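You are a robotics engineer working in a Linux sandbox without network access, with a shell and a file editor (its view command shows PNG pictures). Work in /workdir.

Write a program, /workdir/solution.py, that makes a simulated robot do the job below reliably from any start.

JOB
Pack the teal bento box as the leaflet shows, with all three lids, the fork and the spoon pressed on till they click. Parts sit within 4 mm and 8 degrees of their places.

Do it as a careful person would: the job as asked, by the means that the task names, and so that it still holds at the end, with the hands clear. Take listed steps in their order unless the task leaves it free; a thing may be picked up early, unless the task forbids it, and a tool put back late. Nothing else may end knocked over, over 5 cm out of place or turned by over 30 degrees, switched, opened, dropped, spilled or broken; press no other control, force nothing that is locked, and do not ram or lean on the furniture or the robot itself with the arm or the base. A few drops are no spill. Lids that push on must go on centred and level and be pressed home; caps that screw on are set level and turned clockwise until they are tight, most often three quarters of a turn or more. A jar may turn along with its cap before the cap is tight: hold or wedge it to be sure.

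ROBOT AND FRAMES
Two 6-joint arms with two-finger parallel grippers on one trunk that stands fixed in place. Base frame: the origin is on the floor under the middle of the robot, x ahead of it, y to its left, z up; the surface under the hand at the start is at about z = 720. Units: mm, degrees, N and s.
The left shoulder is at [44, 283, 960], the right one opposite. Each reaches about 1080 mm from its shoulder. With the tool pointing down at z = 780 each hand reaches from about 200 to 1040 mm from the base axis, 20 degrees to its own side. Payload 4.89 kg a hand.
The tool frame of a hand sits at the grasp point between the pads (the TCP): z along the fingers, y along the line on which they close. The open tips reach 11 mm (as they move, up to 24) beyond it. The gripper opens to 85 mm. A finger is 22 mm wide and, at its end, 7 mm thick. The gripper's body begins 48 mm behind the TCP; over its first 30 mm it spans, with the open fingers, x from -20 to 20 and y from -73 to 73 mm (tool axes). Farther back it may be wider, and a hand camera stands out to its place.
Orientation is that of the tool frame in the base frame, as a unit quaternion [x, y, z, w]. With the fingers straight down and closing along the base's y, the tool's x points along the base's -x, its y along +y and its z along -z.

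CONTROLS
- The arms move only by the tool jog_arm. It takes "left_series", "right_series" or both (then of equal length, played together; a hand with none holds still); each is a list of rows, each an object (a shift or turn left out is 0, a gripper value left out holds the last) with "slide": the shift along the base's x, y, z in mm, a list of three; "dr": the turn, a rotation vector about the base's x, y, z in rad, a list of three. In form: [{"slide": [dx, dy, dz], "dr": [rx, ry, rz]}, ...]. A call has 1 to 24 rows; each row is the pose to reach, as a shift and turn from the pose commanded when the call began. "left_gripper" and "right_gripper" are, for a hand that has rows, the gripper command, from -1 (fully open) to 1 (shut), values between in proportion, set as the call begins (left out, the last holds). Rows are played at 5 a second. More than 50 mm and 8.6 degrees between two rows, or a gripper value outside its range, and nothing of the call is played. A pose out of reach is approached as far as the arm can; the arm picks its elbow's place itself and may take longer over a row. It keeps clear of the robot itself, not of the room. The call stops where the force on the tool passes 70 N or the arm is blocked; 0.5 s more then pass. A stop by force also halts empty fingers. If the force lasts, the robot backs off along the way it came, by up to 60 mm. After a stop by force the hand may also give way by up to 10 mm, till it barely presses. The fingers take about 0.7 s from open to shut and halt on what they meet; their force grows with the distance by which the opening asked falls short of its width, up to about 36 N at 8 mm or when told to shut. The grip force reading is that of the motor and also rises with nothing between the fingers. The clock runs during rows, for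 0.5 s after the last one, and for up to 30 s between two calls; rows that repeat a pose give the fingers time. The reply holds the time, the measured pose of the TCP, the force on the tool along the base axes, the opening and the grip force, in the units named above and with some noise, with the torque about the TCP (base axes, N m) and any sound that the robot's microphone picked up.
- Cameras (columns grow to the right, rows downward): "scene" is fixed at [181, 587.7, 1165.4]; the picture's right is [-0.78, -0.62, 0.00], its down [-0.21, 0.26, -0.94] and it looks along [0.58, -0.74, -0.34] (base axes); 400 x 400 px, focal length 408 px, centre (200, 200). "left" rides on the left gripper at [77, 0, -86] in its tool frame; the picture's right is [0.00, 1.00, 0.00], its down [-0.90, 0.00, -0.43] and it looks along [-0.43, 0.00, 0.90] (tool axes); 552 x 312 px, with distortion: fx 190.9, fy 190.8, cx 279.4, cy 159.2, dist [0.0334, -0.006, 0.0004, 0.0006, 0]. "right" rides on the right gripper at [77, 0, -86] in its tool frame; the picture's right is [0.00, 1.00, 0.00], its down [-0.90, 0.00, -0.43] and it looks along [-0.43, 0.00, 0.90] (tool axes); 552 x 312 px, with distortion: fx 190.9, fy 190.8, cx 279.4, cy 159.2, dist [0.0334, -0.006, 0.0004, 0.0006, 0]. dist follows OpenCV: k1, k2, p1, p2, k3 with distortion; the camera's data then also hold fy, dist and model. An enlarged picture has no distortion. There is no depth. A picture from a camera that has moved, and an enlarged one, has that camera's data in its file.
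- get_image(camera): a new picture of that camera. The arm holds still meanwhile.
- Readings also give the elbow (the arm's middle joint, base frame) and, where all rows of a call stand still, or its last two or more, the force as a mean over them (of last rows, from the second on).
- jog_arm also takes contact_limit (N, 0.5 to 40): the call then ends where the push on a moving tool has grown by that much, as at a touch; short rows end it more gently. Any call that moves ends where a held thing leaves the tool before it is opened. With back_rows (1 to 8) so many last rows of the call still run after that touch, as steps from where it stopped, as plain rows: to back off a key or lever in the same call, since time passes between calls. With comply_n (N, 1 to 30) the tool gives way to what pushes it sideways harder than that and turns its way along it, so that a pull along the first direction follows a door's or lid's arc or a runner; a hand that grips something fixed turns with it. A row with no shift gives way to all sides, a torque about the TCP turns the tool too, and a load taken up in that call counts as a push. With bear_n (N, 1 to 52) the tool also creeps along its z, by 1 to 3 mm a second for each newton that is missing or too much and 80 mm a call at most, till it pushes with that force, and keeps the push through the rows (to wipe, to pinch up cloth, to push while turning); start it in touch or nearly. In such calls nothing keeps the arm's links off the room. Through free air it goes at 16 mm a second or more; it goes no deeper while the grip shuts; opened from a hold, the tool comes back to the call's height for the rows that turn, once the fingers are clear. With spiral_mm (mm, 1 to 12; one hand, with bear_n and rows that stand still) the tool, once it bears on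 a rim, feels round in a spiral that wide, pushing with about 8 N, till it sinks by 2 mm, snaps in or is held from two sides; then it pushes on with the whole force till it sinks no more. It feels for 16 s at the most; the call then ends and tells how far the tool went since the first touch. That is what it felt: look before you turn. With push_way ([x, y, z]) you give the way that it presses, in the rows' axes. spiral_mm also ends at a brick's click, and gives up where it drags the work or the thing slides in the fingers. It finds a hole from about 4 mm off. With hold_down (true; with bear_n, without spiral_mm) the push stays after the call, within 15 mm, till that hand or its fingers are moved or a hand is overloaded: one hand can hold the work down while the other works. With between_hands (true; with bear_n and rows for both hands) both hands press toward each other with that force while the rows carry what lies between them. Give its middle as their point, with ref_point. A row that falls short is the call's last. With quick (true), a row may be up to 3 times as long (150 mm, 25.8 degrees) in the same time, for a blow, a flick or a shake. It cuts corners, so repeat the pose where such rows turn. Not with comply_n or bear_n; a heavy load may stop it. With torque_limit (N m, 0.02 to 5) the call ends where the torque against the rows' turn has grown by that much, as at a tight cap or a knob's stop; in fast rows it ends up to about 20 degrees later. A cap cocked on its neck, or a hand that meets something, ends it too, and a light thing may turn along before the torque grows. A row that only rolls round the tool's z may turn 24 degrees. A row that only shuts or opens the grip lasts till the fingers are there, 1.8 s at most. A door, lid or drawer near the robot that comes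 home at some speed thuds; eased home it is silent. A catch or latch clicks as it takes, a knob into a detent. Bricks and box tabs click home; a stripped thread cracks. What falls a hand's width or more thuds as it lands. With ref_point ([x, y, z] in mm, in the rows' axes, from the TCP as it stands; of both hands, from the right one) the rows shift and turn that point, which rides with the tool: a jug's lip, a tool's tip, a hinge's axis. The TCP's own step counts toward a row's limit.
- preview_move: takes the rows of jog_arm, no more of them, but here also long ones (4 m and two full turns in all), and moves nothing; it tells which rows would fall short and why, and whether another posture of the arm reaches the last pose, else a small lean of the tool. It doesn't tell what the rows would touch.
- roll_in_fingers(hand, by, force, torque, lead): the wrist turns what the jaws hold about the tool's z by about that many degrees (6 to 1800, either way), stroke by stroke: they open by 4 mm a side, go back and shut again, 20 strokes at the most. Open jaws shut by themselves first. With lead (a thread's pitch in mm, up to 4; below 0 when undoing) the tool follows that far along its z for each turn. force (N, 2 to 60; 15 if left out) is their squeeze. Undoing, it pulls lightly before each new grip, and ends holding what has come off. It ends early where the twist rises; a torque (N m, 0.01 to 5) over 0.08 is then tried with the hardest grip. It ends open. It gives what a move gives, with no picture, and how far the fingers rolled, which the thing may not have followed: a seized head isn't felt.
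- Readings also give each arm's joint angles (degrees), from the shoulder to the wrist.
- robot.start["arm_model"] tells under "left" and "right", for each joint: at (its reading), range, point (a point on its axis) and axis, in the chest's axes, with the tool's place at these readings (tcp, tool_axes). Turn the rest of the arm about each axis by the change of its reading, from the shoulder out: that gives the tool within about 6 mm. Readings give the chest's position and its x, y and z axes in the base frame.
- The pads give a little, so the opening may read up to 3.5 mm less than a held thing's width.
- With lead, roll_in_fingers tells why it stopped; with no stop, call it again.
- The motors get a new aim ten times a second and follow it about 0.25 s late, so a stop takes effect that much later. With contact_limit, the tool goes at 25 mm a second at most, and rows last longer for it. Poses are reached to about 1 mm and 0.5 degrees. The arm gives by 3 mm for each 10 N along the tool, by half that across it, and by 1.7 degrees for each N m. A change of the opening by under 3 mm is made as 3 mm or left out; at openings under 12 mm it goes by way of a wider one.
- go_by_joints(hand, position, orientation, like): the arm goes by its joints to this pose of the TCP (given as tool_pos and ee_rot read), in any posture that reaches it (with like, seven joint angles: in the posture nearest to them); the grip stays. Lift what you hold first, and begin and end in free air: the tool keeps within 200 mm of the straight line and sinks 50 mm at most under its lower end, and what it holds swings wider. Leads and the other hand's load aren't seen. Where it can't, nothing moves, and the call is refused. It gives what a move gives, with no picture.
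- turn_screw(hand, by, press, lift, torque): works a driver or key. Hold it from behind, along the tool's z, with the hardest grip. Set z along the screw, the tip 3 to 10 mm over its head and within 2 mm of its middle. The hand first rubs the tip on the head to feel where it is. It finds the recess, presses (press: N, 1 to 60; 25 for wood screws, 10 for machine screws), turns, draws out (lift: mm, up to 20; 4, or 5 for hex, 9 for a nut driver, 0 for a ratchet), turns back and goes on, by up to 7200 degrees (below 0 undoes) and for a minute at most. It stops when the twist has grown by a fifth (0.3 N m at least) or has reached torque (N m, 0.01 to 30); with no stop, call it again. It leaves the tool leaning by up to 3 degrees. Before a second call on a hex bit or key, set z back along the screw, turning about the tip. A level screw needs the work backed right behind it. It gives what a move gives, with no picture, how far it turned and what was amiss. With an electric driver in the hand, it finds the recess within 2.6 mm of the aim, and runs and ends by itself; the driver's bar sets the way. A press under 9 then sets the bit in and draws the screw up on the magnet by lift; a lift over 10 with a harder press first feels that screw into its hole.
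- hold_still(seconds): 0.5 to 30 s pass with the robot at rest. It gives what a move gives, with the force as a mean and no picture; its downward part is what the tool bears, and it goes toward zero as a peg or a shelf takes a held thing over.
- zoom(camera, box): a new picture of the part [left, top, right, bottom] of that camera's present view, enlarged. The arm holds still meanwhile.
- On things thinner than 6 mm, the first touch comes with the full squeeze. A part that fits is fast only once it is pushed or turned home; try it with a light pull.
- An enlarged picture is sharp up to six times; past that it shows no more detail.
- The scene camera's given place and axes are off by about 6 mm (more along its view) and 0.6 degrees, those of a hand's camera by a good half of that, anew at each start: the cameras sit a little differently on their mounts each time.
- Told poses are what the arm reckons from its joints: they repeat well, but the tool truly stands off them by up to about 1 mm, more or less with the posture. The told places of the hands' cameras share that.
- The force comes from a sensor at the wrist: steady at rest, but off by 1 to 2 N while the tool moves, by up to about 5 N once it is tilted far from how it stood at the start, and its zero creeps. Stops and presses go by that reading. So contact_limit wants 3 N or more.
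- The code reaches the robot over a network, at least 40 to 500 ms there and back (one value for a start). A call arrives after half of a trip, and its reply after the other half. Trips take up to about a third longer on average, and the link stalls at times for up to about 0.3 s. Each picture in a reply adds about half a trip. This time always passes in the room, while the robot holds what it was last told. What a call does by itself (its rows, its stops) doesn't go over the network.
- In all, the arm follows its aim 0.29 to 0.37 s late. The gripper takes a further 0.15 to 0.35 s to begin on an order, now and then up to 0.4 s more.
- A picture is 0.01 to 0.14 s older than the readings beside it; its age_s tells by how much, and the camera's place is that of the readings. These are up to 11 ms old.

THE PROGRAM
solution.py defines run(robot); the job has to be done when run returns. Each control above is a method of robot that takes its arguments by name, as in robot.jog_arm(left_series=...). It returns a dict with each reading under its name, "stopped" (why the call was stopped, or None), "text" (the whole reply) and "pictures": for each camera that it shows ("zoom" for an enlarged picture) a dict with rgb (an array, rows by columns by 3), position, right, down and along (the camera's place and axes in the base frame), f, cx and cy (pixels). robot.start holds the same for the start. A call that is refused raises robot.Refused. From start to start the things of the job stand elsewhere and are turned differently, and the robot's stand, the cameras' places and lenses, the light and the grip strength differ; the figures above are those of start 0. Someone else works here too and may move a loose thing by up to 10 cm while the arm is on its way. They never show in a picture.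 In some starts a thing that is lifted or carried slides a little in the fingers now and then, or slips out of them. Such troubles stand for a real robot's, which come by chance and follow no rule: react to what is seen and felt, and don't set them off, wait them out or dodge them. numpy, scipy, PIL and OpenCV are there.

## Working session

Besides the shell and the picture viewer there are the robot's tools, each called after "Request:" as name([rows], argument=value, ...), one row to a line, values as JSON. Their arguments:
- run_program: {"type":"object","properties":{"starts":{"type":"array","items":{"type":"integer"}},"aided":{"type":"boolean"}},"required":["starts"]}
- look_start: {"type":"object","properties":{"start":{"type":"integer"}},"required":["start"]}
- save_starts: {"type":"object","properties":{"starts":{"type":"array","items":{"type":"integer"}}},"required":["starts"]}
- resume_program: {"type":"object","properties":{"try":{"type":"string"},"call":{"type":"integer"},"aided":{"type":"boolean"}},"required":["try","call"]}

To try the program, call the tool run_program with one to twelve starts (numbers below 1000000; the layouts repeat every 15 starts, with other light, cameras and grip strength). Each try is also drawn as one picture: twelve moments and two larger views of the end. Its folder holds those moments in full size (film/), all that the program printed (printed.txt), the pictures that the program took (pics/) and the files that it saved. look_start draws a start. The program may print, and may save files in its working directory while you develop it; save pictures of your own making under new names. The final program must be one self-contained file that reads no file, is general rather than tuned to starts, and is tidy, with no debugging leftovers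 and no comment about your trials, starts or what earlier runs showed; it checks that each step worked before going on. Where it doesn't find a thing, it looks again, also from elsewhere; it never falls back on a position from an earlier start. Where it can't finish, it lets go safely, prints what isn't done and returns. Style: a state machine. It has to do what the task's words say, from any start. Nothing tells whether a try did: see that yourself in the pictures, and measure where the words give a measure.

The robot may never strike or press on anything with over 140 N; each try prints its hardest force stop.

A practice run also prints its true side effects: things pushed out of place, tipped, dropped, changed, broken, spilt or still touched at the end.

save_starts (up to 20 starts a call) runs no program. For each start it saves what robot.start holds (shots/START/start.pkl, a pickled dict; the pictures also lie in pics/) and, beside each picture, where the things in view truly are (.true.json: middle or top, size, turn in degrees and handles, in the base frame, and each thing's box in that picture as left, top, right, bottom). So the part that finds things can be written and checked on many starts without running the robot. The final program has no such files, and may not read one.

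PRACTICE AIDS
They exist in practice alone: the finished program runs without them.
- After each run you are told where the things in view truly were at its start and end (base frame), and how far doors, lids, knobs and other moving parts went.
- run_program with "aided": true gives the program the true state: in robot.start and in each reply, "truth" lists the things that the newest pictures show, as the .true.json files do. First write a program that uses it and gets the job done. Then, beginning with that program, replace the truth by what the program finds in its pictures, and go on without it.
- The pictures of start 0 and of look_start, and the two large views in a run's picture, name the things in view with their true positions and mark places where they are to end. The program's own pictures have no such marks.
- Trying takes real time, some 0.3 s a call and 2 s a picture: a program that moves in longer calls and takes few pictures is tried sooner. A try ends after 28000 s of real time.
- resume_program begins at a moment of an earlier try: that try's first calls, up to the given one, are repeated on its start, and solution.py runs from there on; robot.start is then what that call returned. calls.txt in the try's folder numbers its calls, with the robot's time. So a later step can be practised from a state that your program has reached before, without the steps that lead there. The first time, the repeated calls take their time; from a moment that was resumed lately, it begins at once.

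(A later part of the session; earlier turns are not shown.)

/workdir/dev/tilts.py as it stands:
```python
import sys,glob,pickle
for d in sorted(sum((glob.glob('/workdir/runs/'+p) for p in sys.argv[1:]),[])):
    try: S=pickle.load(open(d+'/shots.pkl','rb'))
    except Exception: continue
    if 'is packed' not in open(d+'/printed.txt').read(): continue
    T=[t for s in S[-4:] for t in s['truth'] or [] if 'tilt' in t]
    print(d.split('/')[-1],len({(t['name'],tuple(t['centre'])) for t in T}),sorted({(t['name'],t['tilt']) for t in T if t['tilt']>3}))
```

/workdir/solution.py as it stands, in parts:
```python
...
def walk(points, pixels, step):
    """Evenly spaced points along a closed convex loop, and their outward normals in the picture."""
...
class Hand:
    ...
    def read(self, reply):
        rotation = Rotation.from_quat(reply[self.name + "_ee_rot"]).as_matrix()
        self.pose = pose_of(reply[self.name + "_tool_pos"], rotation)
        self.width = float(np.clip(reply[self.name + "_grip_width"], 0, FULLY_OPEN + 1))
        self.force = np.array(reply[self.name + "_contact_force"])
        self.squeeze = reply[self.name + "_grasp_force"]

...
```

Request:
run_program(starts=[239,300,301,302,303,308,313,314], aided=true)

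```text
start 239: the program ran to its end; ended at 2506 s after 1174 calls; force stops 0; side effects: none; picture: runs/034_start239/film.png
truly, at the start (base frame, mm): green box divider middle [817.0, 415.0, 747.0], turned -90.0 degrees; green box divider middle [817.0, 380.0, 747.0], turned -90.0 degrees; tofu spread pot middle [939.0, 293.0, 739.0], turned -23.0 degrees; pepper spread pot middle [877.0, 215.0, 743.0], turned -90.0 degrees; green broccoli cup middle [797.0, 310.0, 747.0], turned -90.0 degrees; yellow carrot cup middle [797.0, 215.0, 747.0], turned -90.0 degrees; pinwheel wrap middle [717.0, 310.0, 742.0], turned -90.0 degrees; pinwheel wrap middle [704.0, 224.0, 742.0], turned -30.0 degrees; red food pick middle [565.0, 86.0, 726.0], turned -169.0 degrees; blue ice pack middle [604.0, -73.0, 738.0], turned -44.0 degrees; purple pot lid middle [650.0, 343.0, 734.0], turned -103.0 degrees; purple pot lid middle [615.0, 207.0, 734.0], turned 37.0 degrees; green bento lid middle [829.0, -260.0, 746.0], turned -90.0 degrees; orange lunch fork middle [697.0, -256.0, 741.0], turned -90.0 degrees; pink lunch spoon middle [637.0, -256.0, 741.0], turned -90.0 degrees; white prep board middle [757.0, 20.0, 736.0], turned -90.0 degrees
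truly, at the end (base frame, mm): green box divider middle [799.0, 60.0, 751.0], turned -90.0 degrees; green box divider middle [799.0, -14.0, 751.0], turned -90.0 degrees; tofu spread pot middle [763.0, -53.0, 747.0], turned -63.0 degrees; pepper spread pot middle [836.0, -51.0, 747.0], turned -135.0 degrees; green broccoli cup middle [762.0, 23.0, 751.0], turned 177.0 degrees; yellow carrot cup middle [835.0, 23.0, 751.0], turned -33.0 degrees; pinwheel wrap middle [835.0, 97.0, 746.0], turned -40.0 degrees; pinwheel wrap middle [763.0, 98.0, 746.0], turned 12.0 degrees; red food pick middle [835.0, 97.0, 755.0], turned 46.0 degrees; blue ice pack middle [848.0, 23.0, 790.0], turned -90.0 degrees; purple pot lid middle [763.0, -53.0, 760.0], turned 126.0 degrees; purple pot lid middle [836.0, -51.0, 760.0], turned -75.0 degrees; green bento lid middle [799.0, 23.0, 788.0], turned -90.0 degrees; orange lunch fork middle [767.0, 22.0, 790.0], turned -90.0 degrees; pink lunch spoon middle [735.0, 21.0, 790.0], turned -90.0 degrees; black sign middle [618.0, -565.0, 762.0], turned -90.0 degrees
Trouble: injected: the held thing left the tool
Trouble: injected: the held thing left the tool
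Trouble: the fingers did not get hold of the divider
Trouble: the fingers did not get hold of the divider
Trouble: the fingers did not get hold of the divider
Trouble: the hand fell short of its goal
Trouble: injected: the held thing left the tool
Trouble: injected: the held thing left the tool
Trouble: injected: the held thing left the tool
Trouble: injected: the held thing left the tool
Trouble: injected: the held thing left the tool
Trouble: injected: the held thing left the tool
Trouble: injected: the held thing left the tool
The box is packed.

start 300: the program ran to its end; ended at 1914 s after 753 calls; force stops 0; side effects: none; picture: runs/034_start300/film.png
truly, at the start (base frame, mm): green box divider middle [817.0, 215.0, 747.0], turned -90.0 degrees; green box divider middle [817.0, 180.0, 747.0], turned -90.0 degrees; tofu spread pot middle [937.0, 151.0, 739.0], turned 167.0 degrees; pepper spread pot middle [895.0, 61.0, 743.0], turned -179.0 degrees; green broccoli cup middle [699.0, 211.0, 747.0], turned -168.0 degrees; yellow carrot cup middle [817.0, -12.0, 747.0], turned -21.0 degrees; pinwheel wrap middle [652.0, 137.0, 742.0], turned 86.0 degrees; red food pick middle [606.0, -187.0, 735.0], turned 97.0 degrees; pinwheel wrap middle [631.0, 55.0, 742.0], turned 63.0 degrees; red food pick middle [699.0, 17.0, 735.0], turned 34.0 degrees; blue ice pack middle [664.0, -265.0, 738.0], turned -104.0 degrees; purple pot lid middle [795.0, 101.0, 734.0], turned -39.0 degrees; purple pot lid middle [622.0, -41.0, 734.0], turned -10.0 degrees; green bento lid middle [825.0, -448.0, 746.0], turned 83.0 degrees; orange lunch fork middle [697.0, -456.0, 741.0], turned -90.0 degrees; pink lunch spoon middle [637.0, -456.0, 741.0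], turned -90.0 degrees
truly, at the end (base frame, mm): green box divider middle [799.0, -144.0, 751.0], turned -89.0 degrees; green box divider middle [800.0, -219.0, 751.0], turned -90.0 degrees; tofu spread pot middle [764.0, -256.0, 747.0], turned -172.0 degrees; pepper spread pot middle [837.0, -257.0, 747.0], turned 140.0 degrees; green broccoli cup middle [761.0, -182.0, 751.0], turned -58.0 degrees; pinwheel wrap middle [762.0, -106.0, 746.0], turned 56.0 degrees; red food pick middle [761.0, -105.0, 755.0], turned 77.0 degrees; pinwheel wrap middle [836.0, -107.0, 746.0], turned 77.0 degrees; red food pick middle [836.0, -107.0, 755.0], turned 73.0 degrees; blue ice pack middle [848.0, -181.0, 791.0], turned -89.0 degrees; purple pot lid middle [764.0, -256.0, 760.0], turned -55.0 degrees; purple pot lid middle [837.0, -257.0, 760.0], turned 153.0 degrees; green bento lid middle [799.0, -181.0, 789.0], turned -90.0 degrees; orange lunch fork middle [767.0, -183.0, 791.0], turned -90.0 degrees; pink lunch spoon middle [735.0, -183.0, 791.0], turned -89.0 degrees; red pusher middle [692.0, 390.0, 763.0], turned -90.0 degrees
Trouble: the fingers did not get hold of the tofu pot
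Trouble: stopped in row 5 (right hand): the held thing left the tool; the commanded pose is now the measured one
Trouble: stopped in row 5 (right hand): the held thing left the tool; the commanded pose is now the measured one
The box is packed.

start 301: the program ran to its end; ended at 1228 s after 571 calls; force stops 0; side effects: none; picture: runs/034_start301/film.png
truly, at the start (base frame, mm): green box divider middle [867.0, 265.0, 747.0], turned -90.0 degrees; green box divider middle [867.0, 230.0, 747.0], turned -90.0 degrees; tofu spread pot middle [986.0, 177.0, 739.0], turned 94.0 degrees; pepper spread pot middle [936.0, 46.0, 743.0], turned 36.0 degrees; green broccoli cup middle [863.0, 158.0, 747.0], turned -81.0 degrees; yellow carrot cup middle [664.0, 218.0, 747.0], turned -14.0 degrees; pinwheel wrap middle [652.0, -99.0, 742.0], turned 2.0 degrees; red food pick middle [769.0, 103.0, 735.0], turned 91.0 degrees; pinwheel wrap middle [822.0, 83.0, 742.0], turned 77.0 degrees; red food pick middle [835.0, 37.0, 735.0], turned -84.0 degrees; blue ice pack middle [674.0, -224.0, 738.0], turned 32.0 degrees; purple pot lid middle [744.0, 191.0, 734.0], turned 78.0 degrees; purple pot lid middle [650.0, 43.0, 734.0], turned 167.0 degrees; green bento lid middle [901.0, -455.0, 746.0], turned -88.0 degrees; orange lunch fork middle [747.0, -406.0, 741.0], turned -90.0 degrees; pink lunch spoon middle [687.0, -406.0, 741.0], turned -90.0 degrees
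truly, at the end (base frame, mm): green box divider middle [849.0, -92.0, 751.0], turned -90.0 degrees; green box divider middle [849.0, -167.0, 751.0], turned -90.0 degrees; tofu spread pot middle [812.0, -204.0, 747.0], turned 122.0 degrees; pepper spread pot middle [887.0, -204.0, 747.0], turned -35.0 degrees; green broccoli cup middle [811.0, -129.0, 751.0], turned -122.0 degrees; yellow carrot cup middle [885.0, -130.0, 751.0], turned -99.0 degrees; pinwheel wrap middle [885.0, -55.0, 746.0], turned 52.0 degrees; red food pick middle [810.0, -54.0, 755.0], turned 61.0 degrees; pinwheel wrap middle [811.0, -54.0, 746.0], turned 75.0 degrees; red food pick middle [885.0, -55.0, 755.0], turned -160.0 degrees; blue ice pack middle [897.0, -129.0, 791.0], turned 90.0 degrees; purple pot lid middle [812.0, -204.0, 760.0], turned -142.0 degrees; purple pot lid middle [887.0, -204.0, 760.0], turned -8.0 degrees; green bento lid middle [848.0, -129.0, 789.0], turned -90.0 degrees; orange lunch fork middle [816.0, -130.0, 791.0], turned -90.0 degrees; pink lunch spoon middle [784.0, -130.0, 791.0], turned -90.0 degrees
Trouble: stopped in row 7 (left hand): the held thing left the tool; the commanded pose is now the measured one
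The box is packed.

start 302: the program ran to its end; ended at 1312 s after 598 calls; force stops 0; side effects: none; picture: runs/034_start302/film.png
truly, at the start (base frame, mm): green box divider middle [817.0, 365.0, 747.0], turned -90.0 degrees; green box divider middle [817.0, 330.0, 747.0], turned -90.0 degrees; tofu spread pot middle [714.0, 245.0, 743.0], turned -101.0 degrees; pepper spread pot middle [909.0, 161.0, 743.0], turned -14.0 degrees; green broccoli cup middle [835.0, 238.0, 747.0], turned -147.0 degrees; yellow carrot cup middle [797.0, 165.0, 747.0], turned -90.0 degrees; pinwheel wrap middle [611.0, 295.0, 742.0], turned -12.0 degrees; red food pick middle [706.0, 318.0, 735.0], turned 95.0 degrees; pinwheel wrap middle [706.0, 128.0, 742.0], turned -155.0 degrees; red food pick middle [778.0, -164.0, 735.0], turned 107.0 degrees; blue ice pack middle [607.0, -122.0, 738.0], turned 71.0 degrees; purple pot lid middle [914.0, 252.0, 734.0], turned 177.0 degrees; purple pot lid middle [609.0, 108.0, 734.0], turned 92.0 degrees; green bento lid middle [848.0, -373.0, 746.0], turned 95.0 degrees; orange lunch fork middle [697.0, -306.0, 741.0], turned -90.0 degrees; pink lunch spoon middle [637.0, -306.0, 741.0], turned -90.0 degrees
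truly, at the end (base frame, mm): green box divider middle [799.0, 7.0, 751.0], turned -90.0 degrees; green box divider middle [798.0, -67.0, 751.0], turned -90.0 degrees; tofu spread pot middle [762.0, -106.0, 747.0], turned -52.0 degrees; pepper spread pot middle [836.0, -104.0, 747.0], turned 168.0 degrees; green broccoli cup middle [761.0, -30.0, 751.0], turned 162.0 degrees; yellow carrot cup middle [835.0, -31.0, 751.0], turned -123.0 degrees; pinwheel wrap middle [835.0, 44.0, 746.0], turned -66.0 degrees; red food pick middle [835.0, 44.0, 755.0], turned 105.0 degrees; pinwheel wrap middle [761.0, 46.0, 746.0], turned -158.0 degrees; blue ice pack middle [847.0, -30.0, 791.0], turned 90.0 degrees; purple pot lid middle [762.0, -106.0, 760.0], turned 138.0 degrees; purple pot lid middle [836.0, -104.0, 760.0], turned -121.0 degrees; green bento lid middle [798.0, -30.0, 789.0], turned -90.0 degrees; orange lunch fork middle [766.0, -31.0, 791.0], turned -90.0 degrees; pink lunch spoon middle [734.0, -31.0, 791.0], turned -90.0 degrees; black sign middle [618.0, -615.0, 762.0], turned -90.0 degrees
The box is packed.

start 303: the program ran to its end; ended at 1762 s after 762 calls; force stops 0; side effects: none; picture: runs/034_start303/film.png
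truly, at the start (base frame, mm): green box divider middle [817.0, 315.0, 747.0], turned -90.0 degrees; green box divider middle [817.0, 280.0, 747.0], turned -90.0 degrees; tofu spread pot middle [935.0, 203.0, 739.0], turned 64.0 degrees; pepper spread pot middle [877.0, 115.0, 743.0], turned -90.0 degrees; green broccoli cup middle [790.0, 229.0, 747.0], turned -61.0 degrees; yellow carrot cup middle [653.0, 279.0, 747.0], turned 172.0 degrees; pinwheel wrap middle [708.0, 134.0, 742.0], turned 92.0 degrees; red food pick middle [817.0, 121.0, 735.0], turned -127.0 degrees; pinwheel wrap middle [581.0, 254.0, 739.0], turned 21.0 degrees; red food pick middle [790.0, 61.0, 735.0], turned 173.0 degrees; blue ice pack middle [614.0, -195.0, 738.0], turned 57.0 degrees; purple pot lid middle [586.0, -45.0, 732.0], turned -91.0 degrees; purple pot lid middle [616.0, 93.0, 734.0], turned -103.0 degrees; green bento lid middle [829.0, -360.0, 746.0], turned -90.0 degrees; orange lunch fork middle [697.0, -356.0, 741.0], turned -90.0 degrees; pink lunch spoon middle [637.0, -356.0, 741.0], turned -90.0 degrees
truly, at the end (base frame, mm): green box divider middle [798.0, -42.0, 751.0], turned -90.0 degrees; green box divider middle [798.0, -116.0, 751.0], turned -90.0 degrees; tofu spread pot middle [761.0, -155.0, 747.0], turned -11.0 degrees; pepper spread pot middle [835.0, -155.0, 747.0], turned -155.0 degrees; green broccoli cup middle [760.0, -79.0, 751.0], turned -11.0 degrees; yellow carrot cup middle [834.0, -79.0, 751.0], turned 134.0 degrees; pinwheel wrap middle [761.0, -5.0, 746.0], turned 122.0 degrees; pinwheel wrap middle [836.0, -4.0, 746.0], turned 10.0 degrees; blue ice pack middle [846.0, -79.0, 791.0], turned 90.0 degrees; purple pot lid middle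 [835.0, -155.0, 760.0], turned 0.0 degrees; purple pot lid middle [761.0, -154.0, 761.0], turned -7.0 degrees; green bento lid middle [797.0, -79.0, 789.0], turned -90.0 degrees; orange lunch fork middle [765.0, -81.0, 791.0], turned -90.0 degrees; pink lunch spoon middle [734.0, -81.0, 791.0], turned -89.0 degrees; red pusher middle [692.0, 490.0, 763.0], turned -90.0 degrees; black sign middle [618.0, -665.0, 762.0], turned -90.0 degrees
Trouble: the broccoli cup is no longer in the hand
The box is packed.

start 308: the program ran to its end; ended at 1810 s after 702 calls; force stops 0; side effects: none; picture: runs/034_start308/film.png
truly, at the start (base frame, mm): green box divider middle [817.0, 365.0, 747.0], turned -90.0 degrees; green box divider middle [817.0, 330.0, 747.0], turned -90.0 degrees; tofu spread pot middle [934.0, 250.0, 740.0], turned -5.0 degrees; pepper spread pot middle [580.0, 12.0, 740.0], turned 115.0 degrees; green broccoli cup middle [799.0, 276.0, 747.0], turned 139.0 degrees; yellow carrot cup middle [797.0, 165.0, 747.0], turned -90.0 degrees; pinwheel wrap middle [704.0, 202.0, 742.0], turned 93.0 degrees; red food pick middle [621.0, 67.0, 735.0], turned -115.0 degrees; pinwheel wrap middle [621.0, 311.0, 742.0], turned -60.0 degrees; red food pick middle [632.0, -54.0, 735.0], turned -86.0 degrees; blue ice pack middle [634.0, -115.0, 738.0], turned 169.0 degrees; purple pot lid middle [714.0, 272.0, 734.0], turned 167.0 degrees; purple pot lid middle [637.0, 125.0, 734.0], turned 90.0 degrees; green bento lid middle [829.0, -310.0, 746.0], turned -90.0 degrees; orange lunch fork middle [697.0, -306.0, 741.0], turned -90.0 degrees; pink lunch spoon middle [637.0, -306.0, 741.0], turned -90.0 degrees
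truly, at the end (base frame, mm): green box divider middle [799.0, -67.0, 751.0], turned -90.0 degrees; green box divider middle [799.0, 7.0, 751.0], turned -90.0 degrees; tofu spread pot middle [762.0, -106.0, 747.0], turned -85.0 degrees; pepper spread pot middle [837.0, -105.0, 747.0], turned 86.0 degrees; green broccoli cup middle [760.0, -30.0, 751.0], turned 88.0 degrees; yellow carrot cup middle [835.0, -30.0, 751.0], turned -132.0 degrees; pinwheel wrap middle [834.0, 45.0, 746.0], turned 53.0 degrees; red food pick middle [834.0, 45.0, 755.0], turned 106.0 degrees; pinwheel wrap middle [760.0, 45.0, 746.0], turned -10.0 degrees; red food pick middle [760.0, 45.0, 755.0], turned 106.0 degrees; blue ice pack middle [847.0, -30.0, 791.0], turned -90.0 degrees; purple pot lid middle [762.0, -106.0, 760.0], turned -171.0 degrees; purple pot lid middle [837.0, -105.0, 760.0], turned -103.0 degrees; green bento lid middle [798.0, -30.0, 789.0], turned -90.0 degrees; orange lunch fork middle [766.0, -31.0, 791.0], turned -90.0 degrees; pink lunch spoon middle [734.0, -32.0, 791.0], turned -90.0 degrees
Trouble: the pepper pot did not enter its seat
The box is packed.

start 313: the program ran to its end; ended at 1430 s after 595 calls; force stops 0; side effects: none; picture: runs/034_start313/film.png
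truly, at the start (base frame, mm): green box divider middle [817.0, 265.0, 747.0], turned -90.0 degrees; green box divider middle [817.0, 230.0, 747.0], turned -90.0 degrees; tofu spread pot middle [931.0, 179.0, 740.0], turned -85.0 degrees; pepper spread pot middle [909.0, 61.0, 743.0], turned -84.0 degrees; green broccoli cup middle [797.0, 160.0, 747.0], turned -90.0 degrees; yellow carrot cup middle [619.0, 29.0, 747.0], turned -144.0 degrees; pinwheel wrap middle [723.0, 190.0, 742.0], turned -79.0 degrees; red food pick middle [821.0, 55.0, 735.0], turned -38.0 degrees; pinwheel wrap middle [703.0, 252.0, 742.0], turned 103.0 degrees; red food pick middle [584.0, 178.0, 726.0], turned -1.0 degrees; blue ice pack middle [636.0, -212.0, 738.0], turned -46.0 degrees; purple pot lid middle [645.0, 175.0, 734.0], turned 107.0 degrees; purple pot lid middle [717.0, 43.0, 734.0], turned 162.0 degrees; green bento lid middle [822.0, -467.0, 746.0], turned 83.0 degrees; orange lunch fork middle [697.0, -406.0, 741.0], turned -90.0 degrees; pink lunch spoon middle [637.0, -406.0, 741.0], turned -90.0 degrees
truly, at the end (base frame, mm): green box divider middle [799.0, -92.0, 751.0], turned -90.0 degrees; green box divider middle [798.0, -167.0, 751.0], turned -90.0 degrees; tofu spread pot middle [761.0, -204.0, 747.0], turned -173.0 degrees; green broccoli cup middle [761.0, -129.0, 751.0], turned -129.0 degrees; yellow carrot cup middle [835.0, -130.0, 751.0], turned 135.0 degrees; pinwheel wrap middle [834.0, -55.0, 746.0], turned -95.0 degrees; red food pick middle [833.0, -55.0, 755.0], turned 71.0 degrees; pinwheel wrap middle [762.0, -54.0, 746.0], turned 62.0 degrees; red food pick middle [762.0, -53.0, 755.0], turned 133.0 degrees; blue ice pack middle [847.0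, -129.0, 790.0], turned 89.0 degrees; purple pot lid middle [761.0, -204.0, 760.0], turned 112.0 degrees; purple pot lid middle [835.0, -205.0, 760.0], turned 152.0 degrees; green bento lid middle [798.0, -129.0, 788.0], turned -90.0 degrees; orange lunch fork middle [766.0, -130.0, 790.0], turned -90.0 degrees; pink lunch spoon middle [734.0, -130.0, 790.0], turned -90.0 degrees; red pusher middle [692.0, 440.0, 763.0], turned -90.0 degrees
The box is packed.

start 314: the program ran to its end; ended at 1471 s after 677 calls; force stops 0; side effects: none; picture: runs/034_start314/film.png
truly, at the start (base frame, mm): green box divider middle [817.0, 415.0, 747.0], turned -90.0 degrees; green box divider middle [817.0, 380.0, 747.0], turned -90.0 degrees; tofu spread pot middle [939.0, 293.0, 739.0], turned -23.0 degrees; pepper spread pot middle [877.0, 215.0, 743.0], turned -90.0 degrees; green broccoli cup middle [797.0, 310.0, 747.0], turned -90.0 degrees; yellow carrot cup middle [797.0, 215.0, 747.0], turned -90.0 degrees; pinwheel wrap middle [717.0, 310.0, 742.0], turned -90.0 degrees; pinwheel wrap middle [704.0, 224.0, 742.0], turned -30.0 degrees; red food pick middle [565.0, 86.0, 726.0], turned -169.0 degrees; blue ice pack middle [604.0, -73.0, 738.0], turned -44.0 degrees; purple pot lid middle [650.0, 343.0, 734.0], turned -103.0 degrees; purple pot lid middle [615.0, 207.0, 734.0], turned 37.0 degrees; green bento lid middle [829.0, -260.0, 746.0], turned -90.0 degrees; orange lunch fork middle [697.0, -256.0, 741.0], turned -90.0 degrees; pink lunch spoon middle [637.0, -256.0, 741.0], turned -90.0 degrees; red pusher middle [692.0, 590.0, 763.0], turned -90.0 degrees
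truly, at the end (base frame, mm): green box divider middle [799.0, 57.0, 751.0], turned -90.0 degrees; green box divider middle [799.0, -17.0, 751.0], turned -90.0 degrees; tofu spread pot middle [763.0, -55.0, 747.0], turned -169.0 degrees; pepper spread pot middle [837.0, -55.0, 747.0], turned 139.0 degrees; green broccoli cup middle [761.0, 21.0, 751.0], turned -141.0 degrees; yellow carrot cup middle [835.0, 21.0, 751.0], turned -34.0 degrees; pinwheel wrap middle [835.0, 96.0, 746.0], turned -152.0 degrees; pinwheel wrap middle [762.0, 95.0, 746.0], turned 34.0 degrees; red food pick middle [835.0, 96.0, 755.0], turned -149.0 degrees; blue ice pack middle [847.0, 20.0, 791.0], turned -90.0 degrees; purple pot lid middle [763.0, -55.0, 760.0], turned -146.0 degrees; purple pot lid middle [837.0, -55.0, 760.0], turned 126.0 degrees; green bento lid middle [799.0, 20.0, 789.0], turned -90.0 degrees; orange lunch fork middle [767.0, 19.0, 791.0], turned -90.0 degrees; pink lunch spoon middle [735.0, 19.0, 791.0], turned -90.0 degrees; black sign middle [618.0, -565.0, 762.0], turned -90.0 degrees
Trouble: the pepper pot met something on its way down
Trouble: the pepper pot met something on its way down
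Trouble: the pepper pot met something on its way down
Trouble: the pepper pot met something on its way down
Trouble: the pepper pot met something on its way down
Trouble: the pepper pot met something on its way down
Trouble: the pepper pot met something on its way down
Trouble: the pepper pot met something on its way down
The box is packed.
```

```bash
cd /workdir; python dev/tilts.py '034_*'; for s in 300 301 302 303 308 313 314; do echo -n "$s: "; grep -E "INJECT|PUSH|examined" runs/034_start$s/log.txt | awk '{if($2=="INJECT")printf "[%s %s] ",$4,$5; else if($2=="PUSH")printf "P "; else printf "e "}'; echo; done; grep -E "=====|!!|INJECT|PUSH|SLIDE|examined" runs/034_start239/log.txt | cut -c1-150 | sed -n 6,30p; grep -B12 "no longer" runs/034_start303/log.txt | cut -c1-160 | head -14; grep -A12 "no longer" runs/034_start303/log.txt | grep examined
```

```text
034_start239 16 []
034_start300 16 []
034_start301 16 []
034_start302 16 []
034_start303 16 []
034_start308 16 []
034_start313 16 []
034_start314 16 []
300: [pepper pot] e e e [pot lid] e e e e 
301: [pepper pot] e e e 
302: [pepper pot] e P e P e [pot lid] e P e e 
303: [pepper pot] e e [pot lid] e e e e [wrap 152.15117139676713] e e e 
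308: [pepper pot] e e [pot lid] e e [wrap 150.19052440649142] e e 
313: [pepper pot] e [pot lid] e e P e e 
314: [pepper pot] [pot lid] e [wrap 153.84016113719613] e e e e 
 110 ===== left divider try 1 L cost 2.5   w 3 room 14.0 tilt 1 0 [817.3 415.4 747.2]
 118   INJECT divider f 0.20 [816.6 414.8 806.9] box [ 19.5 394.3  77.9]
 119   !! Blocked('injected: the held thing left the tool')
 151   examined divider judge [816.8 389.  740.2] lean 52 TRUE green box divider [816.0, 389.0, 740.0] 55 -90.0
 159 ===== left divider try 3 L cost 23.1  PASS w3 w 36 room 14.0 tilt 16 28 [816.8 389.  740.2]
 164   !! Blocked('the fingers did not get hold of the divider')
 192   examined divider judge [816.6 391.6 738.9] lean 56 TRUE green box divider [816.0, 391.0, 739.0] 60 -90.0
 200 ===== left divider try 5 L cost 22.8  PASS w3 w 36 room 14.0 tilt 8 29 [816.6 391.6 738.9]
 205   !! Blocked('the fingers did not get hold of the divider')
 235   examined divider judge [816.7 391.9 739. ] lean 57 TRUE green box divider [816.0, 392.0, 739.0] 61 -90.0
 243 ===== left divider try 7 L cost 22.8  PASS w3 w 36 room 14.0 tilt 8 29 [816.7 391.9 739. ]
 248   !! Blocked('the fingers did not get hold of the divider')
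 276   examined divider survey [816.7 379.5 746.6] lean 2 TRUE green box divider [816.0, 391.0, 739.0] 59 -90.0
 305   examined divider survey [850.  379.8 764.2] lean 6 TRUE green box divider [816.0, 391.0, 739.0] 59 -90.0
 331   examined divider judge [816.4 390.7 739. ] lean 55 TRUE green box divider [816.0, 391.0, 739.0] 59 -90.0
 339   PUSH divider L cost 13.3 way [-0.1 74.   0. ] from [816.4 390.7 739. ] tilt 14
 353   examined divider judge [816.5 393.2 738.7] lean 58 TRUE green box divider [816.0, 393.0, 738.0] 62 -90.0
 361 ===== left divider try 12 L cost 22.9  PASS w3 w 36 room 14.0 tilt 8 30 [816.5 393.2 738.7]
 366   !! Blocked('the hand fell short of its goal')
 400 ===== pepper pot try 1 L cost 5.8   w 47 room 14.0 tilt 8 8 [877.9 215.8 743.1]
 419 ===== tofu pot try 1 L cost 12.0   w 47 room 5.8 tilt 27 32 [939.7 293.8 739. ]
 427   INJECT tofu pot f 0.01 [939.1 293.7 769.4] box [141.9 273.1  40.4]
 428   !! Blocked('injected: the held thing left the tool')
 459   examined tofu pot judge [958.8 295.6 734.2] lean 0 TRUE tofu spread pot [959.0, 295.0, 734.0] 0 -18.0
 467 ===== tofu pot try 3 L cost 12.5   w 47 room 3.2 tilt 24 24 [958.8 295.6 734.2]
 404      fit#361 measure [129, 130] m 62 85 85 *86 64 65 sh 0.70 [834.5 -79.7 732.4] lean 2.9 d [ 0.9 -0.7 -0.6] rot [-1.4 -2.6 -2.7]
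 404   judged carrot cup [ 0.1 -0.4  2.9] True -> choose
 404 ===== broccoli cup try 1 L cost 5.8   w 47.5 room 14.0 tilt 2 0 [790.  230.1 746.4]
 404 sight
 408      fit#369 measure [131, 132] m 83 85 87 83 78 *80 sh 1.00 [789.1 229.5 728.8] lean 0.0 d [-0.3 -0.2  0.3] rot [ 1.1 -2.2  1.9]
 408 grasp
 410      l {'contact_limit': 6} [789.5 230.  763.1] F [ 0.5 -0.2 -0.3] w 66.4 0.0 
 411      l {} [789.3 229.9 762.9] F [ 0.3 -0.3  0.1] w 44.9 7.1 stopped in row 4 : the held thing left the tool
 412      l {} [789.2 229.7 762.3] F [ 0.4 -0.3 -0.4] w 44.0 1.5 stopped in row 4 : the held thing left the tool
 412 carry
 414      fit#370 measure_held [133] m *0 0 0 0 0 0 4 sh 0.50 [759.4 -79.3 789. ] lean 0.1 d [0. 0. 0.] rot [0. 0. 0.]
 416      fit#378 measure_held [134] m 9 *11 9 11 7 12 21 sh 0.44 [ 731.9 -125.7  786.4] lean 0.1 d [-2.9  3.8 -2. ] rot [-0. -0. -0.]
 416   !! Blocked('the broccoli cup is no longer in the hand')
 450   examined broccoli cup judge [787.  200.2 745.8] lean 0 TRUE green broccoli cup [787.0, 200.0, 747.0] 0 -68.0
```

```bash
cd /workdir && cat dev/build.sh && ls src && wc -l src/*.py && diff -rq src dev/src_034
```

```text
#!/bin/bash
cd /workdir; cat src/[a-y]_*.py > solution.py
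[ "$1" = final ] || cat dev/dbg.py $1 >> solution.py
python -m py_compile solution.py && wc -l solution.py; rm -rf __pycache__
a_head.py
b_robot.py
c_vision.py
d_parts.py
e_plan.py
f_hand.py
g_find.py
h_task.py
   134 src/a_head.py
   113 src/b_robot.py
   237 src/c_vision.py
   228 src/d_parts.py
   411 src/e_plan.py
   209 src/f_hand.py
   402 src/g_find.py
   710 src/h_task.py
  2444 total
```

```bash
cd /workdir && dev/build.sh final && python - <<'E'
import ast,re,collections
src=open('solution.py').read()
t=ast.parse(src)
defs=[]
for n in ast.walk(t):
    if isinstance(n,(ast.FunctionDef,ast.ClassDef)): defs.append(n.name)
    if isinstance(n,(ast.Import,ast.ImportFrom)):
        for a in n.names: defs.append((a.asname or a.name).split('.')[0])
for n in t.body:
    if isinstance(n,ast.Assign):
        for tg in n.targets:
            for m in ast.walk(tg):
                if isinstance(m,ast.Name): defs.append(m.id)
use=collections.Counter()
for n in ast.walk(t):
    if isinstance(n,ast.Name) and isinstance(n.ctx,ast.Load): use[n.id]+=1
    if isinstance(n,ast.Attribute) and isinstance(n.ctx,ast.Load): use[n.attr]+=1
    if isinstance(n,ast.Constant) and isinstance(n.value,str): use[n.value]+=1
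print('unused', [d for d in defs if not use[d] and not d.startswith('__')])
# attributes stored but never loaded
st={n.attr for n in ast.walk(t) if isinstance(n,ast.Attribute) and isinstance(n.ctx,ast.Store)}
print('attrs', [a for a in st if not use[a]])
# locals stored, never loaded
for f in ast.walk(t):
    if isinstance(f,ast.FunctionDef):
        s={n.id for n in ast.walk(f) if isinstance(n,ast.Name) and isinstance(n.ctx,ast.Store)}
        l={n.id for n in ast.walk(f) if isinstance(n,ast.Name) and isinstance(n.ctx,ast.Load)}
        a={x.arg for x in f.args.args}
        u=[x for x in (s|a)-l if x not in('_','self')]
        if u: print(f.name,u)
# undefined globals
import builtins
glob=set(defs)|set(dir(builtins))
allstore={n.id for n in ast.walk(t) if isinstance(n,ast.Name) and isinstance(n.ctx,ast.Store)}|{a.arg for n in ast.walk(t) if isinstance(n,ast.arguments) for a in n.args+n.kwonlyargs+([n.vararg] if n.vararg else [])+([n.kwarg] if n.kwarg else [])}|{n.name for n in ast.walk(t) if isinstance(n,ast.ExceptHandler)}
print('undefined',{n.id for n in ast.walk(t) if isinstance(n,ast.Name) and isinstance(n.ctx,ast.Load)}-glob-allstore)
print('long',[(i+1,len(l)) for i,l in enumerate(src.split('\n')) if len(l)>125])
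E
grep -nE "open\(|imwrite|truth|pickle|\.save|print\(" solution.py
```

```text
2444 solution.py
unused []
attrs []
undefined set()
long [(230, 130), (667, 143), (763, 131), (828, 130), (913, 126), (957, 127), (963, 126), (966, 132), (1064, 134), (1158, 127), (1478, 126), (1510, 126), (1561, 127), (1611, 135), (1867, 127), (2025, 126), (2124, 134), (2141, 129), (2304, 126), (2336, 134), (2341, 131), (2429, 128)]
1620:def footprint(bodies, shape, origin):
1640:        inside = footprint([apply(pose, body) for body in kind.outline.bodies], (2 * half + 1,) * 2, -half * CELL)
1664:        return footprint([apply(inverse(self.board), body) for body in bodies], self.leaflet.shape, self.origin)
1826:                print("Trouble:", trouble)
1834:        print("Not done: " + ", ".join(undone) if undone else "The box is packed.")
1970:        print("The teal box is not in sight.")
```

```bash
cd /workdir && grep -nE '^.{126,}$' src/*.py
```

```text
src/b_robot.py:96:                         block((-8, 0, 8), (inner + 17,), (tip - 48,)), block((-9, 0, 9), (inner + 26.5,), (tip - 50, tip - 59))])
src/d_parts.py:183:    rests += [Rest(turn("x", about), [Hold(9.2, axis + low, axis + 5, (13, -7, 34, -19, 46, 57)) for low in (-3, 0.5)]) for about in (90, -90)]
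src/e_plan.py:51:        leaflet = [apply(shift(x=157 + leeway) @ turn("z", about), block((0.55 * low, 400), (leeway - 255, 255 - leeway), (high,)))
src/e_plan.py:116:               for station, roll, about, offset, tilt in product(hold.stations, hold.rolls, hold.turns, hold.offsets, hold.tilts)]
src/e_plan.py:201:    return cheapest(replace(move, place=place) for side in (1, -1) for moves in takings(thing.kind, thing.pose, side, terrain)
src/e_plan.py:245:            moves += [plan_meeting(kind, *pair, terrain) for pair in islice((pair for pair in pairs if hands_clear(*pair)), 4)]
src/e_plan.py:251:    """Tool poses, turned, tilted and rolled, in which the tips of the shut fingers, or of one finger, stand on the origin."""
src/e_plan.py:254:                     @ jaw_pose(opening, 0, 0.2, tilt) @ shift(y=middle) for about, tilt, roll in product(turns, TILTS[:9], rolls)])
src/e_plan.py:352:    places, remoteness = [], 0.005 * np.abs(grid[:, 1]) + 0.03 * np.maximum(terrain.board[0, 3] + front + ROLLING_WAY - grid[:, 0], 0)
src/f_hand.py:35:        self.heard_click |= any(word in sound for sound in re.findall("heard:.*", reply["text"]) for word in ("snap", "click"))
src/g_find.py:146:        if (similar or streaked and (kind, thing.kind) == (PICK, WRAP)) and view.depth(thing.middle) > thing.kind.radius + 20:
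src/g_find.py:178:        _, labels, stats, middles = cv2.connectedComponentsWithStats(cv2.morphologyEx(blob, cv2.MORPH_CLOSE, np.ones((5, 5))))
src/g_find.py:229:            brood = np.stack([crowd] + [strewn(crowd, size, min(2.2 * size, 70 * size / self.kind.radius)) for _ in range(24)])
src/g_find.py:279:    scores = [one.match - misfit / 8 + 0.02 * one.pose[2, 2] - 0.6 * wrong_way_up(kind, one.pose, views) + 0.2 * (number < len(hinted))
src/h_task.py:133:        return [thing for thing in loose if self.over_box(thing)] or [thing for thing in loose if thing.kind is self.step.kind]
src/h_task.py:291:        found = search_pose(thing.kind, thing.middle, views, Terrain(self.hand.board, self.box, others), self.levels(), hints)
src/h_task.py:390:            view, = self.look_over(move.place @ inverse(held.pose), apply(move.place, 1.3 * thing.kind.shell), terrain, sides=(side,))
src/h_task.py:407:        setting = plan_setting(as_held, [move.place], terrain) or plan_setting(as_held, alike(thing.kind, [move.place]), terrain)
src/h_task.py:570:        """A push for the part, or None. If pushes fail, they begin ever nearer to it, and last on it unless it would dent."""
src/h_task.py:602:            np.abs(apply(inverse(place) @ thing.pose, thing.kind.skin)[:, :2]) < OPEN_BOX.points[:, :2].max(axis=0) + reach, axis=1))]
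src/h_task.py:607:        return taking_cost(thing.kind, thing.pose, Terrain(self.hand.board, place, others, self.step.leeway if self.step else 0.0))
src/h_task.py:695:            hopeful = self.misses < len(self.retry_shifts()) and self.setbacks < MOST_SETBACKS and self.troubles < MOST_TROUBLES
```

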